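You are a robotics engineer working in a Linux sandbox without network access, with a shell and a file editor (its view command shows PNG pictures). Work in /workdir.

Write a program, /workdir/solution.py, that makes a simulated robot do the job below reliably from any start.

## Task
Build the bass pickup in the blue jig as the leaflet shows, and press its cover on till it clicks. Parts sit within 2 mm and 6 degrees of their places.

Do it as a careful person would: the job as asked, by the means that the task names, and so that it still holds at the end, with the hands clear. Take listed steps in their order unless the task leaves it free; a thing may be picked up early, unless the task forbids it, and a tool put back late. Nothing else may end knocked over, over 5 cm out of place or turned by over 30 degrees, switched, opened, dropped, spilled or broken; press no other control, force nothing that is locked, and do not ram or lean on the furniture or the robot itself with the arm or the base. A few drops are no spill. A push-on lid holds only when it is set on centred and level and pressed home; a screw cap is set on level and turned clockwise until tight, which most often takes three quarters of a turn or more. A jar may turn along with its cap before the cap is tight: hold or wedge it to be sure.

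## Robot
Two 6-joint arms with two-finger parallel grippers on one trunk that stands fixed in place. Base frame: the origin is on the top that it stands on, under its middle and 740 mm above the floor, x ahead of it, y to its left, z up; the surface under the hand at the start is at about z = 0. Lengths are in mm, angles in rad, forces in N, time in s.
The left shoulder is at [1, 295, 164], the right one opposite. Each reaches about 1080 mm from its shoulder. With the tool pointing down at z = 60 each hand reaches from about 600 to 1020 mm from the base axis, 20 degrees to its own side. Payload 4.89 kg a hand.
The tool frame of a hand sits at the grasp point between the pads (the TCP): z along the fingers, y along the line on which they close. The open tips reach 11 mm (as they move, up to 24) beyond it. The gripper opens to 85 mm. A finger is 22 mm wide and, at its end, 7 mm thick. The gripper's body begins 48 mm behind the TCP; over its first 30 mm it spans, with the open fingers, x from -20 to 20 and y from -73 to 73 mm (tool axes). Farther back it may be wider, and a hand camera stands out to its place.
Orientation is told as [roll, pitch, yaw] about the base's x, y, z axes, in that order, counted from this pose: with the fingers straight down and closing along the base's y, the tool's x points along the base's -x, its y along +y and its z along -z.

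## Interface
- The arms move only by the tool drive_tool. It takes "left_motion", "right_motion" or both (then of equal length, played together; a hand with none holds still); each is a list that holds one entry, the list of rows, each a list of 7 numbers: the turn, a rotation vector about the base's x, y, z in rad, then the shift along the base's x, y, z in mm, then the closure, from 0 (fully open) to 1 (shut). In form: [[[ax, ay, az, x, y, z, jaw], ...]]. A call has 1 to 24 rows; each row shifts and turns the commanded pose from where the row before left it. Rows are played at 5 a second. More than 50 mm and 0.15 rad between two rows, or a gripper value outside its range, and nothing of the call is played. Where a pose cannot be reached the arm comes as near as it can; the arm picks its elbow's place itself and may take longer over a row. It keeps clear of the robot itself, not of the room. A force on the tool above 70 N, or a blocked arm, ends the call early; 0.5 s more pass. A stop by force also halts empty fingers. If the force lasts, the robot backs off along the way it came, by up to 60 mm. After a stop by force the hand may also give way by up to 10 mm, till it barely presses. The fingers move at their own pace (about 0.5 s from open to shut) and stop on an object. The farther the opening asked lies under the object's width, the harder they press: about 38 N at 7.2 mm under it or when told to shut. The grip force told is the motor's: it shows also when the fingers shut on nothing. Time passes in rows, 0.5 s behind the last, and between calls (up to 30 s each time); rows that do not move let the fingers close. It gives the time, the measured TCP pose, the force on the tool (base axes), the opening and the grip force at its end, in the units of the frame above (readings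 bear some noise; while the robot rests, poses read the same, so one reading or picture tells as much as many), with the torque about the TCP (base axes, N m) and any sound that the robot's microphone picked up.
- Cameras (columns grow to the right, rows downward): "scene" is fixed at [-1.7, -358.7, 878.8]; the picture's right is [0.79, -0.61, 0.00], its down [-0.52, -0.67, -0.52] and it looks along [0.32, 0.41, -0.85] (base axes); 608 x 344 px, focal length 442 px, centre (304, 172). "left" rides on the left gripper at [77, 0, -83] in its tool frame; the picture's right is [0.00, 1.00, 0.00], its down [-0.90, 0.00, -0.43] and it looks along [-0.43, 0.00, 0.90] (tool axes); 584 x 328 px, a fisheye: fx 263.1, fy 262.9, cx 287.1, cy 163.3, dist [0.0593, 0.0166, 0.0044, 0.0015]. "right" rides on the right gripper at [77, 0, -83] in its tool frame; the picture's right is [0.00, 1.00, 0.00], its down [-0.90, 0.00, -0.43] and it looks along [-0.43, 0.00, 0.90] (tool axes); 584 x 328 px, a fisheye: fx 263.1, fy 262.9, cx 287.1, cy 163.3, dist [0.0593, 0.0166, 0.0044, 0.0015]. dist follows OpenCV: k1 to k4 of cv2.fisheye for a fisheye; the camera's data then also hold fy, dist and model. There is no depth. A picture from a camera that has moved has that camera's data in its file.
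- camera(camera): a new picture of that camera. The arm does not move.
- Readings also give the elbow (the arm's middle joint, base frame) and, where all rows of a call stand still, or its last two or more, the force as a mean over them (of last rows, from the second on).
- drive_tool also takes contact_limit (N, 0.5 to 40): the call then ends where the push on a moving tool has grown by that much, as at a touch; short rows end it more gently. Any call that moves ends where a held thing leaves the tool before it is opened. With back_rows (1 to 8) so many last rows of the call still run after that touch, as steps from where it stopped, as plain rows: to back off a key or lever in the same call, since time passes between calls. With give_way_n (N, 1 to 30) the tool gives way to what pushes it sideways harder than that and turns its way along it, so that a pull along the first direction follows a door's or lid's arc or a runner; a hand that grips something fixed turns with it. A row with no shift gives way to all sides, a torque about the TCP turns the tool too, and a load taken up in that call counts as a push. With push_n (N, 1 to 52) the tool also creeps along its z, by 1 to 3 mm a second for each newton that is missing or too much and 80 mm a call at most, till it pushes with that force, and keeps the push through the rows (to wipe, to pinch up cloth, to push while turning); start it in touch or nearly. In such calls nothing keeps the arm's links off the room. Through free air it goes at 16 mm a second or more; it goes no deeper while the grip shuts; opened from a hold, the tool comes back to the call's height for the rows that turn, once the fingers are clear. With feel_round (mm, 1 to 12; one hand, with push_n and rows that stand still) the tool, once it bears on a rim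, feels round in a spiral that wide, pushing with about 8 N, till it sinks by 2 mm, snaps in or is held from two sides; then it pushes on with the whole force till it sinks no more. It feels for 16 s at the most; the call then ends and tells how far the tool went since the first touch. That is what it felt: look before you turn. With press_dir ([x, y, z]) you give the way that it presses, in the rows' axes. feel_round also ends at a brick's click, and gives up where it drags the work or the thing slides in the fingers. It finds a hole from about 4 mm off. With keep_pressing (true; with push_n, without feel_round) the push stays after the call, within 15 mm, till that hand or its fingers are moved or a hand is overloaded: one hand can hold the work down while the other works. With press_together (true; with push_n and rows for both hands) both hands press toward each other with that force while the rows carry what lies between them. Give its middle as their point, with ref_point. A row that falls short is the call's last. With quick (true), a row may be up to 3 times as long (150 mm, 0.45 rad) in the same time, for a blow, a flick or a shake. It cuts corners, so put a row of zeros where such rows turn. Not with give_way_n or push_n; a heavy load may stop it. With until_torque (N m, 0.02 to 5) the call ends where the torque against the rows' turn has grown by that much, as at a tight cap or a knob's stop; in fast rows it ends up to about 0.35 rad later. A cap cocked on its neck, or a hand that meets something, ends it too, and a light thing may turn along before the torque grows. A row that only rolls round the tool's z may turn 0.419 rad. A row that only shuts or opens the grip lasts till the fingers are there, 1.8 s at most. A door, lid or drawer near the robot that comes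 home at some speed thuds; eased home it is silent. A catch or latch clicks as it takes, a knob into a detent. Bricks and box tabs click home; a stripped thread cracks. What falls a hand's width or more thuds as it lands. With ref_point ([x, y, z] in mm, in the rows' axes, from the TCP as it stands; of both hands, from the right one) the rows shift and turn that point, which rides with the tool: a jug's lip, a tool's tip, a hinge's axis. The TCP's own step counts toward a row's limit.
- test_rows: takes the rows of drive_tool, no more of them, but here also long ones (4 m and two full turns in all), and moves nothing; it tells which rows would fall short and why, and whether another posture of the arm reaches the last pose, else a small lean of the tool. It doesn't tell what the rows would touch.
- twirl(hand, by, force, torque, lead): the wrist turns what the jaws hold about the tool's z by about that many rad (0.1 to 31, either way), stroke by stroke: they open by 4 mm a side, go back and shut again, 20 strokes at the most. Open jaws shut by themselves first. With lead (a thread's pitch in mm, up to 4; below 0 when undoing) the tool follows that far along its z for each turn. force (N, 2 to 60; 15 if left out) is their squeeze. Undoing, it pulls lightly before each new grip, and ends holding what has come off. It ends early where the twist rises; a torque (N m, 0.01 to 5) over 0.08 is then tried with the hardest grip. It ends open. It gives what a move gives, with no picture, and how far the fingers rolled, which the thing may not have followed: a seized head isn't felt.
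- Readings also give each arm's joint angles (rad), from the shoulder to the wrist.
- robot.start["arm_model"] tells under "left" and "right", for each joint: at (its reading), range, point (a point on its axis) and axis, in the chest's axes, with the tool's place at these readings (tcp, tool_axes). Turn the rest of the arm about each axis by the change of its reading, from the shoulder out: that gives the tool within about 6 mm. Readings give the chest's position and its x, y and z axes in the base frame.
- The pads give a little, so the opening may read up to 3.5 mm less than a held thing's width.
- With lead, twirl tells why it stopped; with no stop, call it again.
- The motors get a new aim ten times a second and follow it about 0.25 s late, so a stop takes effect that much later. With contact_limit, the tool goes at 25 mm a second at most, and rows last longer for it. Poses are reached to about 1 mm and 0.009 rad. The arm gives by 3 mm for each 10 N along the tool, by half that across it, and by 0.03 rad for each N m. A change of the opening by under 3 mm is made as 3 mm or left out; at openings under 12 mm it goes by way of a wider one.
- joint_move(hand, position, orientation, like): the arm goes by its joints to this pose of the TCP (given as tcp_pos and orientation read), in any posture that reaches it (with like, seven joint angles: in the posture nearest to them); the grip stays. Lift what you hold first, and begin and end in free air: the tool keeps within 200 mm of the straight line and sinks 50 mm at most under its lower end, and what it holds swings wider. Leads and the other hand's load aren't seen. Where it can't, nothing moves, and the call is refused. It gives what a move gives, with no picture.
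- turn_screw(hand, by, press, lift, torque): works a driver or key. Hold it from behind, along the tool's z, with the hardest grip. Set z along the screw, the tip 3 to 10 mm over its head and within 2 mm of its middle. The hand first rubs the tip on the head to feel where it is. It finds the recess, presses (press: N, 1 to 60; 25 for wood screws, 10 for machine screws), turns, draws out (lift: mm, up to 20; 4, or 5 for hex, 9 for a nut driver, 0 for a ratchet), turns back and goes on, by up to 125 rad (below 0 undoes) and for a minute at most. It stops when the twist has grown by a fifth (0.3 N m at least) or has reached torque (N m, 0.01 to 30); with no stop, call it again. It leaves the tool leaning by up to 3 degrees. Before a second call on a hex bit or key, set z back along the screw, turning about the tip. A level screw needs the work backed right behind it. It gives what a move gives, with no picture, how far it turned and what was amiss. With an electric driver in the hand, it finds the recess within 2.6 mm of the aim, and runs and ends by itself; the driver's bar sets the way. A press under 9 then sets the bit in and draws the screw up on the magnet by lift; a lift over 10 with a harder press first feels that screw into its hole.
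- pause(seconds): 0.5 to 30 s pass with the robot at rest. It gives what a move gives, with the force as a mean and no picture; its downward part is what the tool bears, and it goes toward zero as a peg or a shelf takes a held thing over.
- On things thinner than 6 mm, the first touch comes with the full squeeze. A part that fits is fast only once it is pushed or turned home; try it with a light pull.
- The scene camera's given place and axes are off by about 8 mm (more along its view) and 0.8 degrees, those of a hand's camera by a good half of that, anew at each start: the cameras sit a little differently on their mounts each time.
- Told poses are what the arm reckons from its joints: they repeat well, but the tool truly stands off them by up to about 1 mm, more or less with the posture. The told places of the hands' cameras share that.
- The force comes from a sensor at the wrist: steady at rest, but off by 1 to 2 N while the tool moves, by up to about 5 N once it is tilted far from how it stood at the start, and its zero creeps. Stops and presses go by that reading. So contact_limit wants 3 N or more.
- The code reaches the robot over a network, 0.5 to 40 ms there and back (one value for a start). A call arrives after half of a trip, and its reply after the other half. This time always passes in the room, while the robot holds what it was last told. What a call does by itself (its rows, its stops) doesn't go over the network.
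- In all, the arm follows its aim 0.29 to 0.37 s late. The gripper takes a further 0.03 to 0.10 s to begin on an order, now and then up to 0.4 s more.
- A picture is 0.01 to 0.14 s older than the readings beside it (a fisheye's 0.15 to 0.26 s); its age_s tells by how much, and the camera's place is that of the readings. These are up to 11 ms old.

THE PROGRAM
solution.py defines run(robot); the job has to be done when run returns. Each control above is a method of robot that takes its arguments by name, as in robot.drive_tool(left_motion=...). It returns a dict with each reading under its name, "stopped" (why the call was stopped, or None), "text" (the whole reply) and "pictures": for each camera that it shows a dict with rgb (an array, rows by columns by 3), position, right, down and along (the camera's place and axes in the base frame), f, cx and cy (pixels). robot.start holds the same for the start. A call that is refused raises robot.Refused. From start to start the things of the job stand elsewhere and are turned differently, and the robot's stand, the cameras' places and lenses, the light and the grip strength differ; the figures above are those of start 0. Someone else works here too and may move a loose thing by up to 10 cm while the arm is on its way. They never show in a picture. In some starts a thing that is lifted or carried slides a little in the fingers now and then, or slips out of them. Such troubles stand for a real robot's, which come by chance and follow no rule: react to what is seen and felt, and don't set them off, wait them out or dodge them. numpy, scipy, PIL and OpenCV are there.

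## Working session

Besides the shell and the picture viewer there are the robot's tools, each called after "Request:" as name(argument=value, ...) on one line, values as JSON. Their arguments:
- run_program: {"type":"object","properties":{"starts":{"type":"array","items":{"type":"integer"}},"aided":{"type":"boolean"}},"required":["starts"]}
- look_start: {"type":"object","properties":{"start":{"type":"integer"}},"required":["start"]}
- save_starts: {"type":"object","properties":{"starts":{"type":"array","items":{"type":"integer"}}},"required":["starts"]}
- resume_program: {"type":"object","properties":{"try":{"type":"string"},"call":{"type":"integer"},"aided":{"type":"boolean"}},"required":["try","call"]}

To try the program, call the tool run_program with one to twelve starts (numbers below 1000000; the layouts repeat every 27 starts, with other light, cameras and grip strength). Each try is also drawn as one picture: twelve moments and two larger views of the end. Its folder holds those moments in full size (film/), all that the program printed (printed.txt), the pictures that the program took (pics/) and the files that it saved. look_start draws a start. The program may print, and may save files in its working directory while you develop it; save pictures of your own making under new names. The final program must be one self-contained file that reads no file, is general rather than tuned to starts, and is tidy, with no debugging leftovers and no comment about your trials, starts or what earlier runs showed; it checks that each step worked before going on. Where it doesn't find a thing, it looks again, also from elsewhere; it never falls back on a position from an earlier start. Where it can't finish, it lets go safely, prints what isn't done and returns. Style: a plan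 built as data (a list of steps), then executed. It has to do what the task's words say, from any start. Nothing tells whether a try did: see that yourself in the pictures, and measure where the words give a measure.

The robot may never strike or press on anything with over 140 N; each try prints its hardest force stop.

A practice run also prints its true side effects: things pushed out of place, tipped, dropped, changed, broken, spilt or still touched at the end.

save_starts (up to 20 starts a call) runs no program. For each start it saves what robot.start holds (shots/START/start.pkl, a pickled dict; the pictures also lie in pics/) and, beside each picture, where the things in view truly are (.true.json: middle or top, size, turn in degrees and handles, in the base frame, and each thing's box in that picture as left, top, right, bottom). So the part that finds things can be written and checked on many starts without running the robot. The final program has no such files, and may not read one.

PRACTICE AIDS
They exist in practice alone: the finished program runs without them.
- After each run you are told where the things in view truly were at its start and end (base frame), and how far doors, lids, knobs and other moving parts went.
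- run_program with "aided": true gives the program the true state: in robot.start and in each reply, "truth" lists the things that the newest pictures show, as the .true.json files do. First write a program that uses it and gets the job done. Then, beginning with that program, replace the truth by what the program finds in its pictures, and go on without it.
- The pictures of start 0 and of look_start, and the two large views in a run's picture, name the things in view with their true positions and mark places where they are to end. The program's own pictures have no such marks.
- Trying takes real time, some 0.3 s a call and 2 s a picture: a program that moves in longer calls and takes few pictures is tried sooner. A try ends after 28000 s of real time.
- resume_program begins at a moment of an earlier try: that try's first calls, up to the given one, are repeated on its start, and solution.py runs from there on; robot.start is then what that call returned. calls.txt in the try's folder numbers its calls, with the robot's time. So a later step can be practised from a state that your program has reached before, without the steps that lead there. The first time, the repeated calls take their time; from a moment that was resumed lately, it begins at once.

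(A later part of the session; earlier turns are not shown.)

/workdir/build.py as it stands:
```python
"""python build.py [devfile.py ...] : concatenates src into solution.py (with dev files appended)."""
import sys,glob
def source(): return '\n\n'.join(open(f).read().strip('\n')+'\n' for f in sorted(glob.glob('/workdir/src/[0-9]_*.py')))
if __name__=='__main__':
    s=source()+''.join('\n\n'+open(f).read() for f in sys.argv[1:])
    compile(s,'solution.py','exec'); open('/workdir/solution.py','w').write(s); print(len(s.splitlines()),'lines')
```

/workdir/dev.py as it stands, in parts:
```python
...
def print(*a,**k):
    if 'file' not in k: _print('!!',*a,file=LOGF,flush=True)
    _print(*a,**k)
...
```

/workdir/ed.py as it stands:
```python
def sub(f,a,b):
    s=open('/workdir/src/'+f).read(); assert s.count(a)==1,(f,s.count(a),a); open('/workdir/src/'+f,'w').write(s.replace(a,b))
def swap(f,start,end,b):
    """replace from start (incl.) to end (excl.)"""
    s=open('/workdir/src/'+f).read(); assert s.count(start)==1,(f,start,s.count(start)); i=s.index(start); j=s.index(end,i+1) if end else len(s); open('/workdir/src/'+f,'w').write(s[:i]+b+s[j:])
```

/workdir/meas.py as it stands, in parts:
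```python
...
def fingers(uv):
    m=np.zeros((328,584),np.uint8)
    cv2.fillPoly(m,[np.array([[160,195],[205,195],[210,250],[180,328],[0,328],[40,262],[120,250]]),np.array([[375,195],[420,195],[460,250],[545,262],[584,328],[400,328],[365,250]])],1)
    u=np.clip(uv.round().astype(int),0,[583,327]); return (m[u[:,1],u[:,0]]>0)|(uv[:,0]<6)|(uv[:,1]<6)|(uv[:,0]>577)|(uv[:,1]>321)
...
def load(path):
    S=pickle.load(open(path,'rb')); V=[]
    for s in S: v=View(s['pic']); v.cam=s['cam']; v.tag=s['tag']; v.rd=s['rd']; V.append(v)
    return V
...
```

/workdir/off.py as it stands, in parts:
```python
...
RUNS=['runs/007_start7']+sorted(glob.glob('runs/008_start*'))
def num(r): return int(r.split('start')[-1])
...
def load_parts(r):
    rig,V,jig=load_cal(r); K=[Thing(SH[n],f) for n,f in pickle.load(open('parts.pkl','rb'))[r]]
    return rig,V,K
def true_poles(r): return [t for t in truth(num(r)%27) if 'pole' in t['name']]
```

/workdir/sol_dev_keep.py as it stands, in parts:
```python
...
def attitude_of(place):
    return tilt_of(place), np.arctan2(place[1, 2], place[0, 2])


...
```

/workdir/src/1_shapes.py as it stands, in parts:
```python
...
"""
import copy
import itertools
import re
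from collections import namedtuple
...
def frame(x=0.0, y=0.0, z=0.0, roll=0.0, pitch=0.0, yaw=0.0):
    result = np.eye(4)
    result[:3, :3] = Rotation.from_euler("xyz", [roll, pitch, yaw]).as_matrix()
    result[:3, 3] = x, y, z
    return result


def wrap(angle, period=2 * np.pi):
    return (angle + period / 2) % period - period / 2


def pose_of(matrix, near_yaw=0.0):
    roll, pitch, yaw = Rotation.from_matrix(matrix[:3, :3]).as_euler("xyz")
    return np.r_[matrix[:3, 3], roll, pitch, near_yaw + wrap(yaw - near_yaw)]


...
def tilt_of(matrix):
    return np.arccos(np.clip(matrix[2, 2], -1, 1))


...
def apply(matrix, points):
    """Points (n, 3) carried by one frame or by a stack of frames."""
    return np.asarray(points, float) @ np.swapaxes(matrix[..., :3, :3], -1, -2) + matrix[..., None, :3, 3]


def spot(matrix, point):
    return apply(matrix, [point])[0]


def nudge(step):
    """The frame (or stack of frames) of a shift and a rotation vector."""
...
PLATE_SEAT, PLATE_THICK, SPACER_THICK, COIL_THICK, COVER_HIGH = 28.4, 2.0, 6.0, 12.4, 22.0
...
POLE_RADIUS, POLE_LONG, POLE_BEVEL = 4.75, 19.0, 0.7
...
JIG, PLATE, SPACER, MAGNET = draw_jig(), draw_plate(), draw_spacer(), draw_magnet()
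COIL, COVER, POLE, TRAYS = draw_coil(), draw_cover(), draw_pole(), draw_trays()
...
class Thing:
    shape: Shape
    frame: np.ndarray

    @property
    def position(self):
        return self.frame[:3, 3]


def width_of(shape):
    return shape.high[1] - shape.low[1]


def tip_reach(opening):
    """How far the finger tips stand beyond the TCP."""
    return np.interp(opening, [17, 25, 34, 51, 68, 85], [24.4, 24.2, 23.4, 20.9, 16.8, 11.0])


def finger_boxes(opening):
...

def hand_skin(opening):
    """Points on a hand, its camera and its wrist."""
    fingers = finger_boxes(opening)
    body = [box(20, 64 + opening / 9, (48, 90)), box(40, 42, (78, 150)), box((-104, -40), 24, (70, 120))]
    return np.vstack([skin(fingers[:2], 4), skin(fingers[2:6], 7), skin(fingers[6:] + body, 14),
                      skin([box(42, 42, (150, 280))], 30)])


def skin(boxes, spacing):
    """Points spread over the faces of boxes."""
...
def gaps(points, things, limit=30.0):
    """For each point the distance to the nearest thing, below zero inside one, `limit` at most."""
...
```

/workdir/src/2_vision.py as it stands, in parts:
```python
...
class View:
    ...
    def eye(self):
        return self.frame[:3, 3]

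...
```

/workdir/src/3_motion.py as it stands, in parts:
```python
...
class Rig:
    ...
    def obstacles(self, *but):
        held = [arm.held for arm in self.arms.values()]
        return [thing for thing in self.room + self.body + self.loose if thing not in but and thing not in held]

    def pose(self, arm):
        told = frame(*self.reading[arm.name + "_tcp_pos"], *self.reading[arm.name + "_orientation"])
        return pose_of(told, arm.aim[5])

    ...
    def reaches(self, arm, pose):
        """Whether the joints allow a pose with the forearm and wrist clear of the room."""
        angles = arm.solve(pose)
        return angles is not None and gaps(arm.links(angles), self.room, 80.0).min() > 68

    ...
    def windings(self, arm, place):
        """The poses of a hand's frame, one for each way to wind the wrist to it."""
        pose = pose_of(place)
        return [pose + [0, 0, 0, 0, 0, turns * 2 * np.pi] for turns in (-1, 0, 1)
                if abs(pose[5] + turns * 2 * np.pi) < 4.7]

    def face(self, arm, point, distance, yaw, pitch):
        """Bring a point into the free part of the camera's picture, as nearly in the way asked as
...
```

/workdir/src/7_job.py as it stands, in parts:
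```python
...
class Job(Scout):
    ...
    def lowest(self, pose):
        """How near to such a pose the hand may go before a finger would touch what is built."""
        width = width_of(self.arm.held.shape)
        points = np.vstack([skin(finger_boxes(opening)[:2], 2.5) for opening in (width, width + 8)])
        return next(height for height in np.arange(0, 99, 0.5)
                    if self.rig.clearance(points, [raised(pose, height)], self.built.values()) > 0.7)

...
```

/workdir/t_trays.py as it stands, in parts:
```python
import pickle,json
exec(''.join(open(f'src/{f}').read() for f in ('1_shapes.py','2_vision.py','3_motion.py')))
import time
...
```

Request:
run_program(starts=[1,7,12,19])

```text
start 1: the program ran to its end; ended at 245 s after 194 calls; force stops 0; side effects: none; picture: runs/014_start1/film.png
truly, at the start (base frame, mm): blue pickup jig middle [337.0, 112.0, 17.0], turned -14.0 degrees; brass baseplate middle [460.0, 290.0, 25.0], turned -90.0 degrees; white spacer frame middle [347.0, 290.0, 18.0], turned -90.0 degrees; grey magnet bar middle [265.0, 290.0, 18.0], turned -90.0 degrees; copper-wound coil middle [353.0, -120.0, 15.0], turned -90.0 degrees; white spacer frame middle [391.0, 290.0, 18.0], turned -90.0 degrees; grey magnet bar middle [307.0, 290.0, 18.0], turned -90.0 degrees; copper-wound coil middle [405.0, -120.0, 15.0], turned -90.0 degrees; steel pole piece middle [361.0, -199.0, 18.0], turned 7.0 degrees; steel pole piece middle [446.0, -23.0, 10.0], turned -148.0 degrees; steel pole piece middle [322.0, -133.0, 18.0], turned -166.0 degrees; steel pole piece middle [196.0, -264.0, 10.0], turned 98.0 degrees; steel pole piece middle [332.0, -222.0, 5.0], turned 2.0 degrees; steel pole piece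 middle [375.0, -43.0, 18.0], turned 152.0 degrees; steel pole piece middle [218.0, -86.0, 10.0], turned -38.0 degrees; steel pole piece middle [221.0, -143.0, 10.0], turned 85.0 degrees
truly, at the end (base frame, mm): blue pickup jig middle [337.0, 112.0, 17.0], turned -14.0 degrees; brass baseplate middle [337.0, 112.0, 38.0], turned -14.0 degrees; white spacer frame middle [347.0, 290.0, 18.0], turned -90.0 degrees; grey magnet bar middle [265.0, 290.0, 18.0], turned -90.0 degrees; copper-wound coil middle [353.0, -120.0, 15.0], turned -90.0 degrees; white spacer frame middle [391.0, 290.0, 18.0], turned -90.0 degrees; grey magnet bar middle [307.0, 290.0, 18.0], turned -90.0 degrees; copper-wound coil middle [405.0, -120.0, 15.0], turned -90.0 degrees; steel pole piece middle [361.0, -199.0, 18.0], turned 7.0 degrees; steel pole piece middle [446.0, -23.0, 10.0], turned -148.0 degrees; steel pole piece middle [322.0, -133.0, 18.0], turned -166.0 degrees; steel pole piece middle [196.0, -264.0, 10.0], turned 98.0 degrees; steel pole piece middle [332.0, -222.0, 5.0], turned 2.0 degrees; steel pole piece middle [375.0, -43.0, 18.0], turned 152.0 degrees; steel pole piece middle [218.0, -86.0, 10.0], turned -38.0 degrees; steel pole piece middle [221.0, -143.0, 10.0], turned 85.0 degrees
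baseplate: the baseplate slipped out of the fingers
625, in fetch
    raise Trouble(f"there is no {step.shape.name} that a hand can take")
<run_path>.Trouble: there is no baseplate that a hand can take

start 7: the program ran to its end; ended at 908 s after 735 calls; force stops 0; side effects: none; picture: runs/014_start7/film.png
truly, at the start (base frame, mm): blue pickup jig middle [385.0, -155.0, 17.0], turned -146.0 degrees; brass baseplate middle [460.0, 40.0, 25.0], turned -90.0 degrees; white spacer frame middle [347.0, 40.0, 18.0], turned -90.0 degrees; grey magnet bar middle [265.0, 40.0, 18.0], turned -90.0 degrees; copper-wound coil middle [353.0, -370.0, 15.0], turned -90.0 degrees; white spacer frame middle [391.0, 40.0, 18.0], turned -90.0 degrees; grey magnet bar middle [307.0, 40.0, 18.0], turned -90.0 degrees; copper-wound coil middle [405.0, -370.0, 15.0], turned -90.0 degrees; steel pole piece middle [268.0, -276.0, 10.0], turned -128.0 degrees; steel pole piece middle [322.0, -357.0, 18.0], turned -84.0 degrees; steel pole piece middle [280.0, -500.0, 10.0], turned 166.0 degrees; steel pole piece middle [317.0, -468.0, 10.0], turned -168.0 degrees; steel pole piece middle [234.0, -435.0, 18.0], turned 15.0 degrees; steel pole piece middle [426.0, -468.0, 5.0], turned 1.0 degrees; steel pole piece middle [314.0, -277.0, 10.0], turned 118.0 degrees; steel pole piece middle [222.0, -410.0, 9.0], turned 168.0 degrees
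truly, at the end (base frame, mm): blue pickup jig middle [385.0, -155.0, 17.0], turned -146.0 degrees; brass baseplate middle [386.0, -155.0, 38.0], turned -146.0 degrees; white spacer frame middle [379.0, -145.0, 34.0], turned -147.0 degrees; copper-wound coil middle [379.0, -144.0, 43.0], turned -146.0 degrees; white spacer frame middle [393.0, -166.0, 34.0], turned -146.0 degrees; copper-wound coil middle [394.0, -166.0, 43.0], turned -146.0 degrees; steel pole piece middle [394.0, -165.0, 46.0], turned -70.0 degrees; steel pole piece middle [364.0, -185.0, 46.0], turned 135.0 degrees; steel pole piece middle [378.0, -175.0, 46.0], turned 25.0 degrees; steel pole piece middle [426.0, -468.0, 5.0], turned 1.0 degrees; steel pole piece middle [233.0, -245.0, 5.0], turned 90.0 degrees; steel pole piece middle [191.0, -395.0, 5.0], turned 14.0 degrees; steel pole piece middle [394.0, -134.0, 46.0], turned -96.0 degrees; black pickup cover middle [467.0, -370.0, 19.0], turned -90.0 degrees; coil parts board middle [365.0, -370.0, 7.0], turned -90.0 degrees; baseplate parts board middle [365.0, 40.0, 8.0], turned -90.0 degrees
near pole piece 3: the fingers missed the pole piece
tion.py", line 1644, in build
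    raise Trouble(f"the {step.name} could not be fitted")
<run_path>.Trouble: the near pole piece 3 could not be fitted

start 12: the program ran to its end; ended at 862 s after 615 calls; force stops 0; side effects: none; picture: runs/014_start12/film.png
truly, at the start (base frame, mm): blue pickup jig middle [408.0, 88.0, 17.0], turned -106.0 degrees; brass baseplate middle [460.0, 290.0, 25.0], turned -90.0 degrees; white spacer frame middle [347.0, 290.0, 18.0], turned -90.0 degrees; grey magnet bar middle [265.0, 290.0, 18.0], turned -90.0 degrees; copper-wound coil middle [353.0, -91.0, 15.0], turned 99.0 degrees; white spacer frame middle [391.0, 290.0, 18.0], turned -90.0 degrees; grey magnet bar middle [307.0, 290.0, 18.0], turned -90.0 degrees; copper-wound coil middle [405.0, -120.0, 15.0], turned -90.0 degrees; steel pole piece middle [358.0, -215.0, 10.0], turned 39.0 degrees; steel pole piece middle [391.0, -211.0, 9.0], turned -139.0 degrees; steel pole piece middle [321.0, -250.0, 10.0], turned 128.0 degrees; steel pole piece middle [225.0, -243.0, 10.0], turned -38.0 degrees; steel pole piece middle [205.0, -202.0, 10.0], turned -78.0 degrees; steel pole piece middle [253.0, -25.0, 5.0], turned -178.0 degrees; steel pole piece middle [478.0, -115.0, 18.0], turned -79.0 degrees; steel pole piece middle [170.0, -249.0, 10.0], turned -141.0 degrees
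truly, at the end (base frame, mm): blue pickup jig middle [408.0, 88.0, 17.0], turned -106.0 degrees; brass baseplate middle [409.0, 88.0, 38.0], turned -106.0 degrees; white spacer frame middle [397.0, 92.0, 34.0], turned -106.0 degrees; grey magnet bar middle [397.0, 92.0, 34.0], turned -106.0 degrees; copper-wound coil middle [422.0, 85.0, 43.0], turned 74.0 degrees; white spacer frame middle [422.0, 85.0, 34.0], turned -106.0 degrees; grey magnet bar middle [422.0, 85.0, 34.0], turned -106.0 degrees; copper-wound coil middle [397.0, 92.0, 43.0], turned -106.0 degrees; steel pole piece middle [417.0, 68.0, 46.0], turned 23.0 degrees; steel pole piece middle [196.0, 127.0, 5.0], turned 174.0 degrees; steel pole piece middle [412.0, 51.0, 46.0], turned 135.0 degrees; steel pole piece middle [403.0, 110.0, 46.0], turned -29.0 degrees; steel pole piece middle [408.0, 127.0, 46.0], turned -94.0 degrees; steel pole piece middle [270.0, 4.0, 5.0], turned -180.0 degrees; steel pole piece middle [432.0, 120.0, 46.0], turned -50.0 degrees; steel pole piece middle [398.0, 92.0, 46.0], turned -135.0 degrees
near pole piece 4: the fingers missed the pole piece
tion.py", line 1644, in build
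    raise Trouble(f"the {step.name} could not be fitted")
<run_path>.Trouble: the near pole piece 4 could not be fitted

start 19: the program ran to its end; ended at 915 s after 643 calls; force stops 0; side effects: none; picture: runs/014_start19/film.png
truly, at the start (base frame, mm): blue pickup jig middle [310.0, 135.0, 17.0], turned -90.0 degrees; brass baseplate middle [443.0, 404.0, 20.0], turned 17.0 degrees; white spacer frame middle [297.0, 340.0, 18.0], turned -90.0 degrees; grey magnet bar middle [215.0, 340.0, 18.0], turned -90.0 degrees; copper-wound coil middle [303.0, -70.0, 15.0], turned -90.0 degrees; white spacer frame middle [341.0, 340.0, 18.0], turned -90.0 degrees; grey magnet bar middle [257.0, 340.0, 18.0], turned -90.0 degrees; copper-wound coil middle [355.0, -70.0, 15.0], turned -90.0 degrees; steel pole piece middle [393.0, 25.0, 10.0], turned 121.0 degrees; steel pole piece middle [180.0, 26.0, 10.0], turned 120.0 degrees; steel pole piece middle [149.0, -63.0, 10.0], turned 109.0 degrees; steel pole piece middle [211.0, -71.0, 18.0], turned -9.0 degrees; steel pole piece middle [269.0, -183.0, 10.0], turned -21.0 degrees; steel pole piece middle [320.0, -150.0, 18.0], turned 96.0 degrees; steel pole piece middle [186.0, -35.0, 18.0], turned 101.0 degrees; steel pole piece middle [168.0, -168.0, 10.0], turned 2.0 degrees
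truly, at the end (base frame, mm): blue pickup jig middle [310.0, 135.0, 17.0], turned -90.0 degrees; brass baseplate middle [311.0, 136.0, 38.0], turned 90.0 degrees; white spacer frame middle [298.0, 136.0, 34.0], turned -90.0 degrees; grey magnet bar middle [297.0, 135.0, 34.0], turned -90.0 degrees; copper-wound coil middle [323.0, 136.0, 43.0], turned -90.0 degrees; white spacer frame middle [324.0, 136.0, 34.0], turned -90.0 degrees; grey magnet bar middle [323.0, 136.0, 34.0], turned -90.0 degrees; copper-wound coil middle [298.0, 136.0, 43.0], turned -90.0 degrees; steel pole piece middle [323.0, 173.0, 46.0], turned 122.0 degrees; steel pole piece middle [324.0, 155.0, 46.0], turned 120.0 degrees; steel pole piece middle [324.0, 119.0, 46.0], turned 109.0 degrees; steel pole piece middle [298.0, 154.0, 46.0], turned -59.0 degrees; steel pole piece middle [323.0, 136.0, 46.0], turned 102.0 degrees; steel pole piece middle [145.0, 55.0, 5.0], turned -90.0 degrees; black pickup cover middle [417.0, -70.0, 19.0], turned -90.0 degrees; coil parts board middle [314.0, -70.0, 7.0], turned -90.0 degrees
tion.py", line 1644, in build
    raise Trouble(f"the {step.name} could not be fitted")
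<run_path>.Trouble: the near pole piece 5 could not be fitted
```

```bash
cd /workdir; python summ.py runs/014; sed -n '/^== 0/,$p' runs/014_start1/log.txt | cut -c1-200 | head -24; grep -h tamp runs/014*/log.txt | tr '\n' ';'
```

```text
014_start1 last step 0 END calls 194 cpu 49 | 
      [baseplate: the baseplate slipped out of the fingers] 0search(m1) 0search(m1) 
    FAIL <run_path>.Trouble: there is no baseplate that a hand can take
014_start7 last step 14 END calls 735 cpu 85 | 7slide[0.52 0.5 ] 7slide[0.53 0.5 ] 7x 7slide[0.34 0.32] 7x 7slide[0.51 0.52] 8slide[0.5  0.61] 9slide[0.35 0.33] 9slide[0.3  0.52] 10sd 11slide[0.25 0.39] 11slide[0.53 0.59] 13sd 13slide[0.6  0.69] 14L 14sd 
      [near pole piece 3: the fingers missed the pole piece] 14search(m0) 14L 14sd 14L 14sd 14L 14sd 14L 14sd 
    FAIL <run_path>.Trouble: the near pole piece 3 could not be fitted
014_start12 last step 15 END calls 615 cpu 80 | 7slide[0.54 0.6 ] 8slide[0.45 0.48] 8slide[0.41 0.47] 9slide[0.39 0.48] 9slide[0.51 0.48] 10slide[0.34 0.52] 10slide[0.49 0.48] 11slide[0.35 0.5 ] 12look? 13slide[0.48 0.37] 14sd 14slide[0.39 0.4 ] 14slide[0.45 0.42] 15sd 
      [near pole piece 4: the fingers missed the pole piece] 15search(m0) 15sd 15sd 15sd 15sd 
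    FAIL <run_path>.Trouble: the near pole piece 4 could not be fitted
014_start19 last step 16 END calls 643 cpu 82 | 0L 7slide[0.44 0.43] 7slide[0.41 0.55] 8slide[0.46 0.54] 8slide[0.44 0.58] 9slide[0.41 0.55] 9slide[0.46 0.5 ] 10slide[0.48 0.15] 10slide[0.34 0.54] 11slide[0.25 0.19] 11slide[0.4  0.45] 12slide[0.47 0.62] 12slide[0.51 0.64] 13slide[0.47 0.46] 13slide[0.31 0.58] 14slide[0.56 0.25] 14slide[0.4  0.51] 16sd 16sd 16sd 16sd 16sd 16sd 
    FAIL <run_path>.Trouble: the near pole piece 5 could not be fitted
== 0 baseplate after call 73 t=113.3 cpu=33
   #75 r n8 d [ 14.79 273.35   5.21]  -> [459.1 290.1  76.3] [  -1   -4 1573] F [0.  0.6 0.4] w 69.9  
 grasp right at [460.17 290.23  14.16  -0.24  -0.13  89.94] cost 2.0 [460.1  290.19  31.37  -0.24  -0.13  89.94] 70.0 False
 confirm #76 baseplate True [460.02 290.32  14.27  -0.24  -0.16  89.94] 0.93
   #77 r n1 d [  0.18   0.11 -19.87]  -> [459.7 290.2  56.9] [  -1   -4 1573] F [0.3 0.7 0.3] w 69.9  
   #78 r n5 d [  0.12   0.05 -18.13] co=5 -> [459.6 290.3  38.5] [  -1   -4 1573] F [ 0.  -0.4  0.1] w 69.9  
   #79 r n6 d [ 0.13  0.01 -7.01] co=4.0 -> [459.8 290.5  31.7] [  -1   -4 1573] F [ 0.   0.6 -0.3] w 69.9  
   #80 r n1 d [0. 0. 0.]  -> [459.7 290.4  31.7] [  -1   -4 1565] F [-0.1  0.7  0.5] w 58.0  
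   #81 r n3 d [0. 0. 8.]  -> [460.  290.7  39.6] [  -1   -4 1565] F [ 0.8  0.4 -1.7] w 58.0  
   #82 r n3 d [ 0.  0. 32.]  -> [459.7 290.8  71.7] [  -1   -4 1565] F [-0.3  0.4 -1.3] w 58.0  
   #84 r n12 d [-123.08 -178.47    0.33]  -> [337.2 112.2  71.8] [  -4   -2 2897] F [0.2 0.4 0.5] w 49.7 stopped in row 12 (right hand): the held thing left the tool; the commanded pose is now the mea
!! baseplate: the baseplate slipped out of the fingers
   #85 r n3 d [ 0.  0. 30.]  -> [337.3 112.5 101.9] [  -2   -3 2896] F [-0.3  1.1  0.3] w 49.7  
   #87 r n24 d [53.97 -0.27 -3.96]  -> [389.6 111.9  97.8] [ -2 248   2] F [ 0.   1.1 -0.4] w 85.2  
   #88 r n1 d [0. 0. 0.]  -> [389.6 111.9  97.8] [ -2 248   2] F [ 0.4  1.  -0.7] w 85.2  
   #91 r n14 d [-53.14  54.13   0.02]  -> [337.2 166.3  97.6] [   4  251 1569] F [0.1 1.3 0.4] w 85.2  
   #94 r n14 d [133.74 -54.15   0.08]  -> [470.2 112.2  97.6] [ -7 250  -1] F [-0.2  1.1  0. ] w 85.2  
   #97 r n14 d [-133.75 -133.72    0.08]  -> [337.  -20.6  97.3] [    3   253 -1572] F [ 0.4  0.1 -0.6] w 85.2  
   #100 r n14 d [-25.9  133.35   0.17]  -> [311.2 112.2  97.2] [  0 248   4] F [ 0.3  0.8 -0.3] w 85.2  
   #103 r n14 d [ 26.38 134.04   0.2 ]  -> [336.9 246.6  97.4] [   2  248 1569] F [-0.5  0.7 -0.1] w 85.2  
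   #106 r n14 d [10.91 43.57 10.14]  -> [348.1 289.5 106.4] [ -3 250   2] F [ 0.3  0.8 -0.4] w 85.2  
   #109 r n5 d [96.27 10.04 39.74]  -> [444.8 299.7 146.7] [0 3 2] F [-0.2  0.2 -0.1] w 85.2  
   #112 r n14 d [-40.37 -28.63  -2.56]  -> [403.6 271.1 144.6] [    2    98 -1571] F [0.  0.6 0.3] w 85.2  
   #115 r n10 d [   0.04 -360.    -26.63]  -> [403.1 -89.2 117.5] [    0   251 -1569] F [ 0.3  0.1 -0.5] w 85.2  
 tamp True [-0.59]; tamp True [0.27]; tamp True [0.35]; tamp True [-0.52]; tamp True [-0.27]; tamp True [0.32]; tamp True [0.04]; tamp True [-0.4]; tamp True [-0.44]; tamp True [0.71]; tamp True [0.88]; tamp True [0.3]; tamp True [0.13]; tamp True [1.04]; tamp True [0.79]; tamp True [-0.64]; tamp True [0.16]; tamp True [0.22]; tamp True [-0.3]; tamp True [-0.3]; tamp True [0.63]; tamp True [0.37];
```

```bash
cd /workdir && for s in 1 7 12 19; do ls -l --time-style=full-iso runs/014_start$s | awk '{print $7,$9}' | sort | sed -n '2p;$p' | tr '\n' ' '; echo; done; grep -v "^   #" runs/014_start19/log.txt | sed -n '/^== 15/,$p' | cut -c1-200 | head -40; sed -n '/^== 16/,$p' runs/014_start19/log.txt | cut -c1-170 | head -44
```

```text
00:00:00.000000000 calls.txt 02:18:12.482503406 film 
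00:00:00.000000000 calls.txt 02:44:09.138569063 film 
00:00:00.000000000 calls.txt 02:42:05.654563855 film 
00:00:00.000000000 calls.txt 02:44:48.666570731 film 
== 15 near pole piece 4 after call 521 t=751.0 cpu=76
 grasp right at [ 198.24 -207.3     9.5     0.      0.      0.  ] cost 1.9 [ 198.24 -202.45   37.71    0.     11.46   90.  ] 20.5 False
 confirm #524 pole piece True [ 198.06 -207.47    9.5     0.      0.      0.  ] 0.54
 sight #533 grip [  0.88  -0.17 -29.24   0.01 -11.54   0.  ] ag 0.77 jig [310.41 135.64  -0.14  -0.    -0.   -90.  ] 0.88 off seat [   0.98   -0.44   40.65   -0.04    0.04 -179.91]
 sight #535 grip [  1.07  -0.13 -29.18   0.02 -11.43   0.  ] ag 0.7 jig [310.19 135.3    0.01  -0.     0.02 -89.91] 0.89 off seat [  0.35  -0.14  19.4   -0.05   0.2  179.98]
 insert True (0, 0) err [-0.28  0.17  1.58] [ 0.01  0.16 -0.03] lowest 1.0
 seat #547 True [ 0. -0.  0.  0.  0.  0.] [ 0.17 -2.  ]
== 16 near pole piece 5 after call 547 t=787.8 cpu=80
 grasp right at [ 156.24 -137.8     4.75   90.     -3.72] cost 27.7 [ 156.24 -137.8    25.65    0.      0.    176.28] 20.5 False
 confirm #550 pole piece True [ 156.06 -137.12    4.75   90.     -9.45] 0.57
 set_down
 grasp right at [145.17  55.06   4.75  89.99   0.  ] cost 27.7 [ 145.17   55.06   25.65    0.      0.   -180.  ] 20.5 False
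 confirm #566 pole piece True [145.5   53.56   4.75  89.99  -5.73] 0.67
 set_down
 grasp right at [145.34  55.06   4.75  89.87   0.  ] cost 27.7 [ 145.34   55.06   25.65    0.      0.   -180.  ] 20.5 False
 confirm #582 pole piece True [145.51  54.56   4.75  89.87  -2.  ] 0.67
 set_down
 grasp right at [ 145.01   55.16    4.75   89.85 -180.  ] cost 27.7 [ 145.01   55.16   25.65    0.      0.   -180.  ] 20.5 False
 confirm #598 pole piece True [145.18  54.66   4.75  89.85 178.  ] 0.44
 set_down
 grasp right at [ 144.98   55.36    4.75   89.85 -180.  ] cost 27.7 [ 144.98   55.36   25.65    0.      0.   -180.  ] 20.5 False
 confirm #614 pole piece True [ 144.81   54.68    4.75   89.85 -180.  ] 0.65
 set_down
 grasp right at [ 145.41   54.96    4.75   89.85 -180.  ] cost 27.7 [ 145.41   54.96   25.65    0.      0.   -180.  ] 20.5 False
 confirm #630 pole piece True [144.91  55.31   4.75  89.85 176.28] 0.81
 set_down
Traceback (most recent call last):
  File "solution.py", line 1803, in run
    else: _run(spy)
          ~~~~^^^^^
  File "solution.py", line 1685, in run
    job.build(step)
    ~~~~~~~~~^^^^^^
  File "solution.py", line 1791, in build
    return _build(job,step)
  File "solution.py", line 1644, in build
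    raise Trouble(f"the {step.name} could not be fitted")
<run_path>.Trouble: the near pole piece 5 could not be fitted

END calls 643 cpu 82
== 16 near pole piece 5 after call 547 t=787.8 cpu=80
   #549 r n15 d [-141.29 -262.62  -53.28]  -> [ 156.6 -137.8   70.2] [  -2    0 3075] F [ 0.8  0.3 -0.4] w 20.8  
 grasp right at [ 156.24 -137.8     4.75   90.     -3.72] cost 27.7 [ 156.24 -137.8    25.65    0.      0.    176.28] 20.5 False
 confirm #550 pole piece True [ 156.06 -137.12    4.75   90.     -9.45] 0.57
   #551 r n1 d [ -0.29   0.52 -19.87]  -> [ 155.3 -137.2   51.2] [  -2    0 3075] F [ 0.7 -0.3 -0.1] w 20.8  
   #552 r n5 d [  0.23  -0.02 -18.16] co=5 -> [ 156.2 -137.3   32.7] [  -2    0 3075] F [ 0.  -0.1  0.3] w 20.8  
   #553 r n6 d [-0.04  0.01 -7.02] co=4.0 -> [ 156.3 -137.    25.6] [  -2    0 3075] F [ 0.5  0.1 -0.2] w 20.8  
   #554 r n1 d [0. 0. 0.]  -> [ 156.3 -137.    25.6] [  -2    0 3075] F [ 0.6  0.  -0.3] w 9.6  
   #555 r n3 d [0. 0. 8.]  -> [ 156.1 -137.1   33.8] [  -2    0 3075] F [ 0.3  0.2 -0.5] w 9.2  
   #556 r n3 d [ 0.  0. 32.]  -> [ 155.9 -137.3   66.5] [  -2    0 3075] F [ 0.6  0.3 -1.1] w 9.2  
   #558 r n10 d [-10.94 192.04   7.67]  -> [145.5  54.9  74. ] [   2   -2 3142] F [-0.1  0.   0.9] w 9.2  
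   #559 r n9 d [ -0.11  -0.01 -42.12] co=4.0 -> [145.7  55.1  31.6] [   2   -2 3142] F [-0.3 -0.1  0.5] w 9.2  
   #560 r n12 d [ -0.17  -0.07 -10.  ] co=3 -> [145.4  54.9  25.3] [   4   -2 3142] F [0.6 0.  1.3] w 9.2 STOP 
   #561 r n2 d [0. 0. 0.]  -> [145.4  54.9  25.2] [   4   -2 3142] F [ 0.1 -0.2  0.4] w 18.0  
   #562 r n3 d [ 0.01  0.01 10.  ]  -> [145.6  55.1  35.4] [   2   -2 3142] F [ 0.2  0.2 -0.6] w 18.0  
   #563 r n1 d [ 0.  0. 18.]  -> [145.2  54.5  53.3] [   2   -2 3142] F [ 0.1  0.  -0.2] w 18.0  
 set_down
   #565 r n5 d [-0.14  0.23 17.34]  -> [145.4  54.7  70.8] [   0   -2 3142] F [ 0.4 -0.3  0.2] w 20.8  
 grasp right at [145.17  55.06   4.75  89.99   0.  ] cost 27.7 [ 145.17   55.06   25.65    0.      0.   -180.  ] 20.5 False
 confirm #566 pole piece True [145.5   53.56   4.75  89.99  -5.73] 0.67
   #567 r n1 d [  0.26  -1.55 -20.04]  -> [145.3  53.3  51. ] [   0   -2 3142] F [0.3 0.1 0.6] w 20.8  
   #568 r n5 d [  0.06   0.03 -18.11] co=5 -> [145.4  53.5  32.4] [   0   -2 3142] F [0.1 0.4 0.2] w 20.8  
   #569 r n6 d [ 0.03 -0.03 -6.93] co=4.0 -> [145.3  53.5  25.9] [   0   -2 3142] F [0.5 0.2 0.2] w 20.8  
   #570 r n1 d [0. 0. 0.]  -> [145.3  53.5  25.8] [   0   -2 3142] F [0.4 0.  0.4] w 9.2  
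   #571 r n3 d [0. 0. 8.]  -> [145.3  53.5  33.7] [   0    0 3142] F [ 0.2 -0.2 -0.3] w 9.2  
   #572 r n3 d [ 0.  0. 32.]  -> [145.1  53.6  65.7] [   0   -2 3142] F [-0.4 -0.7  0. ] w 9.2  
   #574 r n5 d [-0.62  1.36  8.07]  -> [144.9  54.4  73.7] [  -5    5 3141] F [0.5 0.  0.1] w 9.2  
   #575 r n8 d [ -0.07   0.14 -41.97] co=4.0 -> [145.1  54.4  31.9] [  -5    5 3141] F [0.2 0.5 0.1] w 9.2  
   #576 r n12 d [ -0.13   0.14 -10.03] co=3 -> [145.1  54.9  25.5] [   0   -2 3142] F [0.6 0.6 0.8] w 9.2 STOP 
   #577 r n2 d [0. 0. 0.]  -> [145.1  54.8  25.4] [   0   -2 3142] F [0.3 0.6 0.3] w 18.0  
   #578 r n3 d [ 0. -0. 10.]  -> [145.3  54.9  35.1] [   0   -2 3142] F [ 0.5 -0.5 -0.2] w 18.0  
   #579 r n1 d [ 0.  0. 18.]  -> [145.   54.6  53. ] [   0   -2 3142] F [ 0.3 -0.1 -0.3] w 18.0  
 set_down
   #581 r n5 d [ 0.36  0.29 17.39]  -> [145.4  55.1  70.7] [   0   -2 3142] F [ 0.5 -0.2  0.6] w 21.2  
 grasp right at [145.34  55.06   4.75  89.87   0.  ] cost 27.7 [ 145.34   55.06   25.65    0.      0.   -180.  ] 20.5 False
 confirm #582 pole piece True [145.51  54.56   4.75  89.87  -2.  ] 0.67
   #583 r n1 d [  0.16  -0.67 -20.01]  -> [145.4  54.   51.2] [   2   -2 3142] F [0.5 0.2 0.3] w 21.2  
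   #584 r n5 d [  0.03   0.12 -18.17] co=5 -> [145.9  54.5  32.6] [   0   -2 3142] F [0.2 0.2 0.9] w 21.2  
   #585 r n6 d [-0.12 -0.03 -6.99] co=4.0 -> [145.7  54.2  25.8] [   0   -2 3142] F [0.8 0.  0.2] w 21.2  
   #586 r n1 d [0. 0. 0.]  -> [145.6  54.1  25.8] [  -5    5 3141] F [ 0.7 -0.3  0. ] w 9.2  
   #587 r n3 d [0. 0. 8.]  -> [145.6  54.   33.7] [  -5    5 3141] F [ 0.5  0.3 -0.7] w 9.2  
   #588 r n3 d [ 0.  0. 32.]  -> [145.7  54.1  66.1] [   5    5 3141] F [ 0.   0.1 -0.7] w 9.2  
   #590 r n5 d [-0.52  0.7   7.97]  -> [145.3  55.2  73.6] [   0    0 3142] F [0.4 0.  0.4] w 9.2  
   #591 r n8 d [ -0.06  -0.1  -41.94] co=4.0 -> [145.4  55.1  32.1] [   0    0 3142] F [0.3 0.3 0.4] w 9.2  
```

```bash
cd /workdir && for s in 7 12; do echo START $s; grep -v "^   #" runs/014_start$s/log.txt | sed -n '/^== 10/,$p' | grep -v "^ sight\|^ slide\|test:\|^  \|^ insert True\|^Trace" | cut -c1-150 | head -48; done
```

```text
START 7
== 10 far pole piece 4 after call 407 t=516.1 cpu=57
 grasp right at [ 233.56 -435.21   17.5     0.      0.      0.  ] cost 9.8 [ 243.36 -431.14   43.52    0.     25.78   22.5 ] 20.5 False
 confirm #410 pole piece True [ 233.88 -435.03   17.5     0.      0.      0.  ] 0.91
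 set_down
 grasp right at [ 233.88 -245.58    9.49   -0.      0.     -0.02] cost 1.9 [ 238.73 -245.58   37.71    0.     11.46    0.  ] 20.5 False
 confirm #426 pole piece True [ 233.88 -245.75    9.5     0.      0.      0.  ] 0.83
 seat #447 True [ 0. -0.  0. -0.  0. -0.] [ 0.41 -1.  ]
== 11 far pole piece 5 after call 447 t=570.6 cpu=63
 grasp right at [ 315.88 -468.88    9.5     0.      0.      0.  ] cost 1.9 [ 315.88 -473.73   37.71    0.    -11.46   90.  ] 20.5 False
 confirm #450 pole piece True [ 316.88 -468.06    9.5     0.      0.      0.  ] 0.7
 seat #474 True [ 0.  0.  0. -0.  0. -0.] [ 0.41 -1.  ]
== 12 near pole piece 1 after call 474 t=609.2 cpu=67
 grasp right at [ 279.38 -500.56    9.5     0.      0.      0.  ] cost 1.9 [ 283.86 -498.7    37.71    0.     11.46   22.5 ] 20.5 False
 confirm #477 pole piece True [ 279.06 -500.56    9.5     0.      0.      0.  ] 0.69
 seat #497 True [-0.  0.  0.  0.  0.  0.] [0.39 1.  ]
== 13 near pole piece 2 after call 497 t=642.5 cpu=71
 grasp right at [ 235.21 -489.71    9.5     0.      0.      0.  ] cost 9.4 [ 245.01 -485.64   35.52    0.     25.78   22.5 ] 20.5 False
 confirm #500 pole piece True [ 235.36 -489.38    9.5     0.      0.      0.  ] 0.44
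 set_down
 grasp right at [ 234.82 -245.68    9.49   -0.      0.     -0.02] cost 1.9 [ 239.67 -245.68   37.71    0.     11.46    0.  ] 20.5 False
 confirm #516 pole piece True [ 234.14 -245.51    9.5     0.      0.      0.  ] 0.77
 seat #538 True [ 0. -0.  0.  0.  0.  0.] [ 0.42 -1.5 ]
== 14 near pole piece 3 after call 538 t=698.9 cpu=76
 grasp left at [ 221.88 -409.71    8.62   -0.     62.34    2.01] cost 29.8 [ 211.89 -410.06   29.52    0.      0.   -177.99] 20.5 False
 confirm #593 pole piece True [ 222.06 -409.88    9.09   -0.     57.75   -1.72] 0.52
 set_down
 grasp right at [ 234.2  -245.6     4.74    0.    -57.92  179.98] cost 11.6 [ 244.88 -245.61   29.99    0.     17.81   -0.02] 20.5 False
 confirm #612 pole piece True [ 234.2  -245.6     4.74    0.    -57.92  179.98] 0.62
!! near pole piece 3: the fingers missed the pole piece
 inspect False [ 234.7  -238.93    4.75   90.      9.27]
 inspect True [ 234.7  -236.6     4.75   90.      0.  ]
 search pole piece [ 234.2  -245.6     4.74] missing 0 [array([ 234.7 , -236.6 ,    4.75,   90.  ,    0.  ])]
 grasp left at [ 234.7  -236.6     4.75   90.      0.  ] cost 27.7 [ 234.7  -236.6    25.65    0.      0.    180.  ] 20.5 False
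 confirm #674 pole piece True [ 234.7  -236.78    4.75   90.      0.  ] 0.01
 set_down
 grasp left at [ 234.74 -245.      4.74   89.89   -0.02] cost 27.7 [ 234.74 -245.     25.64    0.      0.    179.98] 20.5 False
 confirm #690 pole piece True [ 235.74 -242.97    4.75   89.89   11.44] 0.19
 set_down
 grasp left at [ 234.38 -244.9     4.74   89.83   -0.02] cost 27.7 [ 234.38 -244.9    25.64    0.      0.    179.98] 20.5 False
 confirm #706 pole piece True [ 234.7  -244.23    4.75   89.83   -2.03] 0.44
 set_down
 grasp left at [ 234.67 -245.6     4.74   89.95   -0.02] cost 27.7 [ 234.67 -245.6    25.64    0.      0.    179.98] 20.5 False
 confirm #722 pole piece True [ 234.34 -245.1     4.75   89.95   -3.74] 0.51
 set_down
<run_path>.Trouble: the near pole piece 3 could not be fitted

END calls 735 cpu 85
START 12
== 10 far pole piece 4 after call 364 t=512.0 cpu=55
 grasp right at [ 357.18 -214.73    9.5     0.      0.      0.  ] cost 0.9 [ 357.18 -214.73   38.4     0.      0.     90.  ] 20.5 False
 confirm #367 pole piece True [ 357.68 -214.56    9.5     0.      0.      0.  ] 0.76
 seat #392 True [ 0. -0.  0.  0.  0. -0.] [ 0.43 -1.5 ]
== 11 far pole piece 5 after call 392 t=552.8 cpu=59
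 grasp right at [ 321.   -249.06    9.5     0.      0.      0.  ] cost 0.7 [ 321.   -249.06   38.4     0.      0.     67.5 ] 20.5 False
 confirm #395 pole piece True [ 321.   -249.56    9.5     0.      0.      0.  ] 0.61
 seat #418 True [ 0.  0.  0. -0.  0.  0.] [ 0.41 -1.  ]
== 12 near pole piece 1 after call 418 t=589.2 cpu=63
 grasp right at [ 205.03 -201.73    9.5     0.      0.      0.  ] cost 1.9 [ 205.03 -196.89   37.71    0.     11.46   90.  ] 20.5 False
 confirm #421 pole piece True [ 205.2  -201.23    9.5     0.      0.      0.  ] 0.37
 seat #441 False [ 0. -0.  0.  0.  0.  0.] [0.33 2.  ]
 tamp True [-0.4]
== 13 near pole piece 2 after call 446 t=632.9 cpu=67
 grasp right at [ 224.68 -242.23    9.5     0.      0.      0.  ] cost 1.9 [ 226.53 -237.76   37.71    0.     11.46   67.5 ] 20.5 False
 confirm #449 pole piece True [ 225.18 -241.91    9.5     0.      0.      0.  ] 0.4
 seat #471 True [ 0.  0. -0.  0.  0.  0.] [0.37 0.  ]
== 14 near pole piece 3 after call 471 t=667.3 cpu=70
 grasp right at [ 169.53 -248.73    9.5     0.      0.      0.  ] cost 9.4 [ 173.59 -238.93   35.52    0.     25.78   67.5 ] 20.5 False
 confirm #474 pole piece True [ 169.7  -248.41    9.5     0.      0.      0.  ] 0.57
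 set_down
 grasp right at [194.52   4.8    9.5   -0.     0.    44.99] cost 0.7 [194.52   4.8   38.4    0.     0.    45.  ] 20.5 False
 confirm #490 pole piece True [193.7    3.97   9.5    0.     0.     0.  ] 0.75
 seat #514 True [ 0. -0.  0. -0.  0.  0.] [ 0.46 -1.  ]
== 15 near pole piece 4 after call 514 t=728.3 cpu=75
 grasp right at [ 391.03 -210.41    9.25   -0.     56.04   92.01] cost 32.2 [ 391.38 -220.4    30.15    0.      0.     92.01] 20.5 False
 confirm #517 pole piece True [ 391.38 -210.23    9.39   -0.     54.43   90.  ] 0.48
 set_down
 grasp right at [194.53 115.18   9.5    0.     0.    89.99] cost 0.7 [194.53 115.18  38.4    0.     0.    90.  ] 20.5 False
 confirm #533 pole piece True [195.35 117.03   9.5    0.     0.     0.  ] 0.39
!! near pole piece 4: the fingers missed the pole piece
 inspect True [196.18 127.7    4.75  90.    86.28]
 search pole piece [195.35 117.03   9.5 ] missing 0 [array([196.18, 127.7 ,   4.75,  90.  ,  86.28])]
 grasp right at [253.   -24.06   4.75  90.    93.72] cost 29.3 [252.68 -19.07  25.65   0.     0.    93.72] 20.5 False
 confirm #554 pole piece True [252.68 -23.73   4.75  90.    93.72] 0.42
 set_down
 grasp right at [269.22   4.97   4.75  89.77 -90.01] cost 27.7 [269.22   4.97  25.65   0.     0.    89.99] 20.5 False
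 confirm #570 pole piece True [271.25   3.47   4.75  89.77 -91.73] 0.63
 set_down
 grasp right at [269.62   5.82   4.75  89.89 -90.01] cost 27.7 [269.62   5.82  25.65   0.     0.    89.99] 20.5 False
 confirm #586 pole piece True [270.45   5.99   4.75  89.89 -92.02] 0.59
 set_down
 grasp right at [269.62   5.79   4.75  89.89 -90.01] cost 27.7 [269.62   5.79  25.65   0.     0.    89.99] 20.5 False
 confirm #602 pole piece True [270.47   5.79   4.75  89.89 -92.02] 0.78
 set_down
<run_path>.Trouble: the near pole piece 4 could not be fitted

END calls 615 cpu 80
```

```bash
cd /workdir && cat > src/5_grips.py <<'E'
# ---------------------------------------------------------------- choosing grips

# `direct` tells whether a part so held may go straight to its seat; `feel`, whether the finger tips
# are to feel for what it lies on.
Grasp = namedtuple("Grasp", "cost hand opening direct feel")
HOVER = 45.0            # how far short of a thing the hand stops to look at it
GRIP_DEPTHS = {PLATE: (4.0, 2.8, PLATE_THICK), SPACER: (4.5,), MAGNET: (3.0,), COIL: (5.0,), COVER: (11.0, 7.0)}
HALF_TURNS = (np.eye(4), frame(yaw=np.pi))
POLE_REACH = tip_reach(2 * POLE_RADIUS)
STEEPEST = 1.0          # how far the hand leans to take a lying pole piece by its end


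def flat_grasps(thing):
    """Sets of ways to take a flat part across its width. It is held near its top, so that the
    fingers leave room for its neighbours in the jig."""
    shape, width = thing.shape, width_of(thing.shape)
    for (rank, depth), aside, turn in itertools.product(enumerate(GRIP_DEPTHS[shape]), (0, -6, 6, -12, 12, -20, 20), HALF_TURNS):
        hand = thing.frame @ frame(x=aside, z=shape.face[0, 2] - depth + tip_reach(width)) @ turn
        yield [Grasp(2 * rank + abs(aside) / 5 + (play < 8), hand, width + play, True, depth <= PLATE_THICK)
               for play in (12, 6.5)]


def foot_room(x, z, slant):
    """How high the finger tips would stay over the bench if they stood a pole piece on it, whose
    middle lies at x and z from theirs. Nil at a slant at which the rest of the hand would not."""
    return (POLE_LONG / 2 - 11 * abs(np.sin(slant)) - x * np.sin(slant) - z * np.cos(slant)) * (-1.1 < slant < 0.62)


def pole_grasps(pole):
    """Sets of ways to take a pole piece, one for each attitude of the hand. Best is a grip from above
    on an upright one; next, one by which it can be stood up; last, one by which to lay it elsewhere."""
    tilt, bearing = attitude_of(pole.frame)
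    upright = tilt < 0.05
    x, z = (ticks.ravel() for ticks in np.meshgrid(np.arange(-18, 18.1, 1.5), np.arange(-9, 5, 0.75)))
    along = np.linspace(-POLE_LONG / 2, POLE_LONG / 2, 77)
    if upright:
        attitudes = itertools.product(np.arange(16) * np.pi / 8, (0, -0.2, 0.2, 0.45, 0.7))
    else:
        attitudes = itertools.product((bearing, bearing + np.pi), np.arange(-0.6, STEEPEST + 0.15, 0.1))
    for yaw, pitch in attitudes:
        slant = wrap(tilt * np.cos(yaw - bearing) - pitch, np.pi)
        on_pad = (abs(x[:, None] + along * np.sin(slant)) < 10) & (z[:, None] + along * np.cos(slant) > 1)
        contact, foot = POLE_LONG * on_pad.mean(1), foot_room(x, z, slant)
        direct = upright & (abs(slant) < 0.25) & (foot > 10.5)
        costs = np.select([contact < 3, direct, foot > 2, contact > 6],
                          [np.inf, 6 * abs(slant) + abs(contact - 4.2) + 0.2 * abs(x) + 0.3 * (14 - foot).clip(0),
                           10 + 3 * abs(slant) + (6 - contact).clip(0) + (5 - foot).clip(0) + 0.1 * abs(x),
                           26 + 4 * abs(pitch) + 0.3 * (14 - contact).clip(0) + 0.1 * abs(x)], np.inf)
        attitude = frame(*pole.position, pitch=pitch, yaw=yaw)
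        yield [Grasp(costs[k] + (play < 8), attitude @ nudge([-x[k], 0, POLE_REACH - z[k], 0, 0, 0]),
                     2 * POLE_RADIUS + play, direct[k], False)
               for k in np.argsort(costs)[:20 if upright else 200] if costs[k] < np.inf for play in (11, 6.5)]


def backed(pose, by):
    """A hand's pose drawn back along its fingers."""
    return np.r_[spot(frame(*pose), (0, 0, by)), pose[3:]]


def roomy_grasps(thing, others):
    """Of each set of ways to take a thing, the best for which the hand has room."""
    width, found = width_of(thing.shape), []
    near, close = ([other for other in others if gaps(thing.position[None], [other], far)[0] < far] for far in (330, 90))
    for grasps in filter(None, pole_grasps(thing) if thing.shape is POLE else flat_grasps(thing)):
        tips = np.array([apply(grasp.hand, swept_tips(width, grasp.opening)) for grasp in grasps])
        rooms = gaps(tips.reshape(-1, 3), close, 8.0).reshape(len(grasps), -1).min(1)
        roomy = [grasp._replace(cost=grasp.cost + 6 / (1 + max(room, 0)))
                 for grasp, room in zip(grasps, rooms) if room > (-1.0 if grasp.feel else 0.4)]
        for grasp in sorted(roomy, key=lambda grasp: grasp.cost)[:4]:
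            points = hand_skin(grasp.opening)
            points = points[points[:, 2] > 9 - POLE_REACH]
            if gaps(apply(grasp.hand, np.vstack([points, points + [0, 0, HOVER / 2]])), near, 8.0).min() > 1:
                found.append(grasp)
                break
    return found
E
python - <<'E'
from ed import *
sub('1_shapes.py','import copy\n','import copy\nimport functools\n')
sub('1_shapes.py','def hand_skin(opening):','''@functools.cache
def swept_tips(width, opening):
    """Points on the finger tips, both at an opening and shut to a width."""
    return skin(finger_boxes(width)[:2] + finger_boxes(opening)[:2], 4)


@functools.cache
def hand_skin(opening):''')
sub('1_shapes.py','''    shape: Shape
    frame: np.ndarray
''','''    shape: Shape
    frame: np.ndarray
    views: list = ()        # close pictures of it where it is now
''')
sub('7_job.py','points = np.vstack([skin(finger_boxes(opening)[:2], 2.5) for opening in (width, width + 8)])','points = swept_tips(width, width + 8)')
E
python - <<'E'
import json
from off import *
print(len(swept_tips(9.5,20.5)),len(hand_skin(20.5)))
print(true_poles('runs/007_start7')[5:8])
E
cat t6.py | head -30
```

```text
744 1304
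[{'name': 'steel pole piece', 'centre': [426.0, -468.0, 5.0], 'size': [10.0, 10.0, 19.0], 'yaw': 1.0, 'tilt': 90, 'foot_top_z': [-1.0, 10.0], 'box': [279, 114, 289, 119]}, {'name': 'steel pole piece', 'centre': [314.0, -277.0, 10.0], 'size': [10.0, 10.0, 19.0], 'yaw': 118.0, 'tilt': 0, 'foot_top_z': [0.0, 19.0], 'box': [398, 49, 408, 57]}, {'name': 'steel pole piece', 'centre': [222.0, -410.0, 9.0], 'size': [10.0, 10.0, 19.0], 'yaw': 168.0, 'tilt': 56, 'foot_top_z': [-1.0, 19.0], 'box': [319, -18, 327, -5]}]
from off import *
ims=[]; PP=pickle.load(open('poles.pkl','rb'))
for r,ks in (('runs/007_start7',(10,11)),('runs/008_start27',(10,)),('runs/008_start31',(9,10)),('runs/008_start39',(2,8,9)),('runs/008_start41',(8,)),('runs/008_start46',(10,)),('runs/008_start50',(9,)),('runs/008_start52',(6,))):
    rig,V,K=load_parts(r); S=[v for v in V if v.tag=='right']
    for k in ks:
        m,f=PP[r][k]; p=Thing(POLE,f); N=views_of(p,S,K,4); print(num(r),k,round(m,2),pose_of(f))
        row=[overlay(v,[p],4,crop=(p.position,22)) for v in N]; row+=[row[0]*0]*(4-len(row))
        ims+=row
sheet(ims,'v/a.png',8)
```

```bash
cd /workdir && cat > t15.py <<'E'
from off import *
PP=pickle.load(open('poles.pkl','rb'))
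for r in RUNS:
    rig,V,K=load_parts(r); poles=[Thing(POLE,f) for m,f in PP[r][:10]]
    rig.loose=[k for k in K if k.shape in(JIG,COVER)]+poles; out=[]; t0=time.time()
    for p in poles:
        G=sorted(roomy_grasps(p,rig.obstacles(p)),key=lambda g:g.cost); res='NONE'
        for arm in rig.arms.values():
            g=next((g for g in G for pose in rig.windings(arm,g.hand) if rig.reaches(arm,pose) and rig.reaches(arm,backed(pose,HOVER))),None)
            if g: res=f'{arm.name[0]}{g.cost:.0f}'+(f'p{pose_of(g.hand)[4]:.1f}' if not g.direct else ''); break
        tl=np.degrees(tilt_of(p.frame)); out.append((f't{tl:.0f}:' if tl>1 else '')+res)
    print(num(r),' '.join(out),round(time.time()-t0,1))
p=Thing(POLE,rig.bench.frame@frame(-60,0,4.75,pitch=np.pi/2)); 
for g in sorted(roomy_grasps(p,rig.room),key=lambda g:g.cost)[:9:2]:
    gr=inv(g.hand)@p.frame; print(round(g.cost,1),pose_of(g.hand)[4].round(2),gr[:3,3]+[0,0,POLE_REACH],g.opening)
E
python t15.py
```

```text
7 r12p0.5 r3 r13p0.4 r1 t90:r16p1.1 t90:NONE t59:l29p0.0 r2 r3 r3 9.0
27 r3 r3 r1 r3 r1 r1 r1 r2 r1 t30:r12p-0.5 7.6
28 r1 r1 r1 r12p0.5 r3 r1 r1 t90:r27p0.0 r1 r1 6.4
31 r13p0.7 r12p0.5 r12p0.5 t90:r35p0.5 r1 r3 r3 r1 t90:r18p1.0 r1 8.7
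39 r1 r3 r3 r1 r12p0.5 r1 r1 t42:r13p0.7 t90:r16p1.1 r1 7.7
41 r1 r1 r1 t15:r11p0.2 r1 r1 r1 t90:r27p0.0 r1 t25:r11p-0.3 10.2
44 r1 r1 r3 r3 r1 r1 r1 t90:r27p0.0 r1 r1 7.5
46 r3 r1 r1 r1 t17:r11p0.3 t90:r16p1.1 r3 r1 r1 r1 7.7
47 r1 r3 r3 r12p0.5 r3 r1 r1 r3 r1 r1 5.3
50 r1 r3 r3 r1 r3 r1 t61:r13p0.9 r1 r1 r1 6.8
52 r1 r1 r1 r1 r1 r1 t90:r28p0.0 r1 r1 r1 7.0
16.4 1.1 [ 6. -0. -3.] 20.5
27.4 0.0 [0.  0.  1.5] 20.5
28.3 0.1 [ 0.  -0.   1.5] 20.5
28.3 0.1 [0.  0.  1.5] 20.5
30.2 0.2 [0.  0.  1.5] 20.5
```

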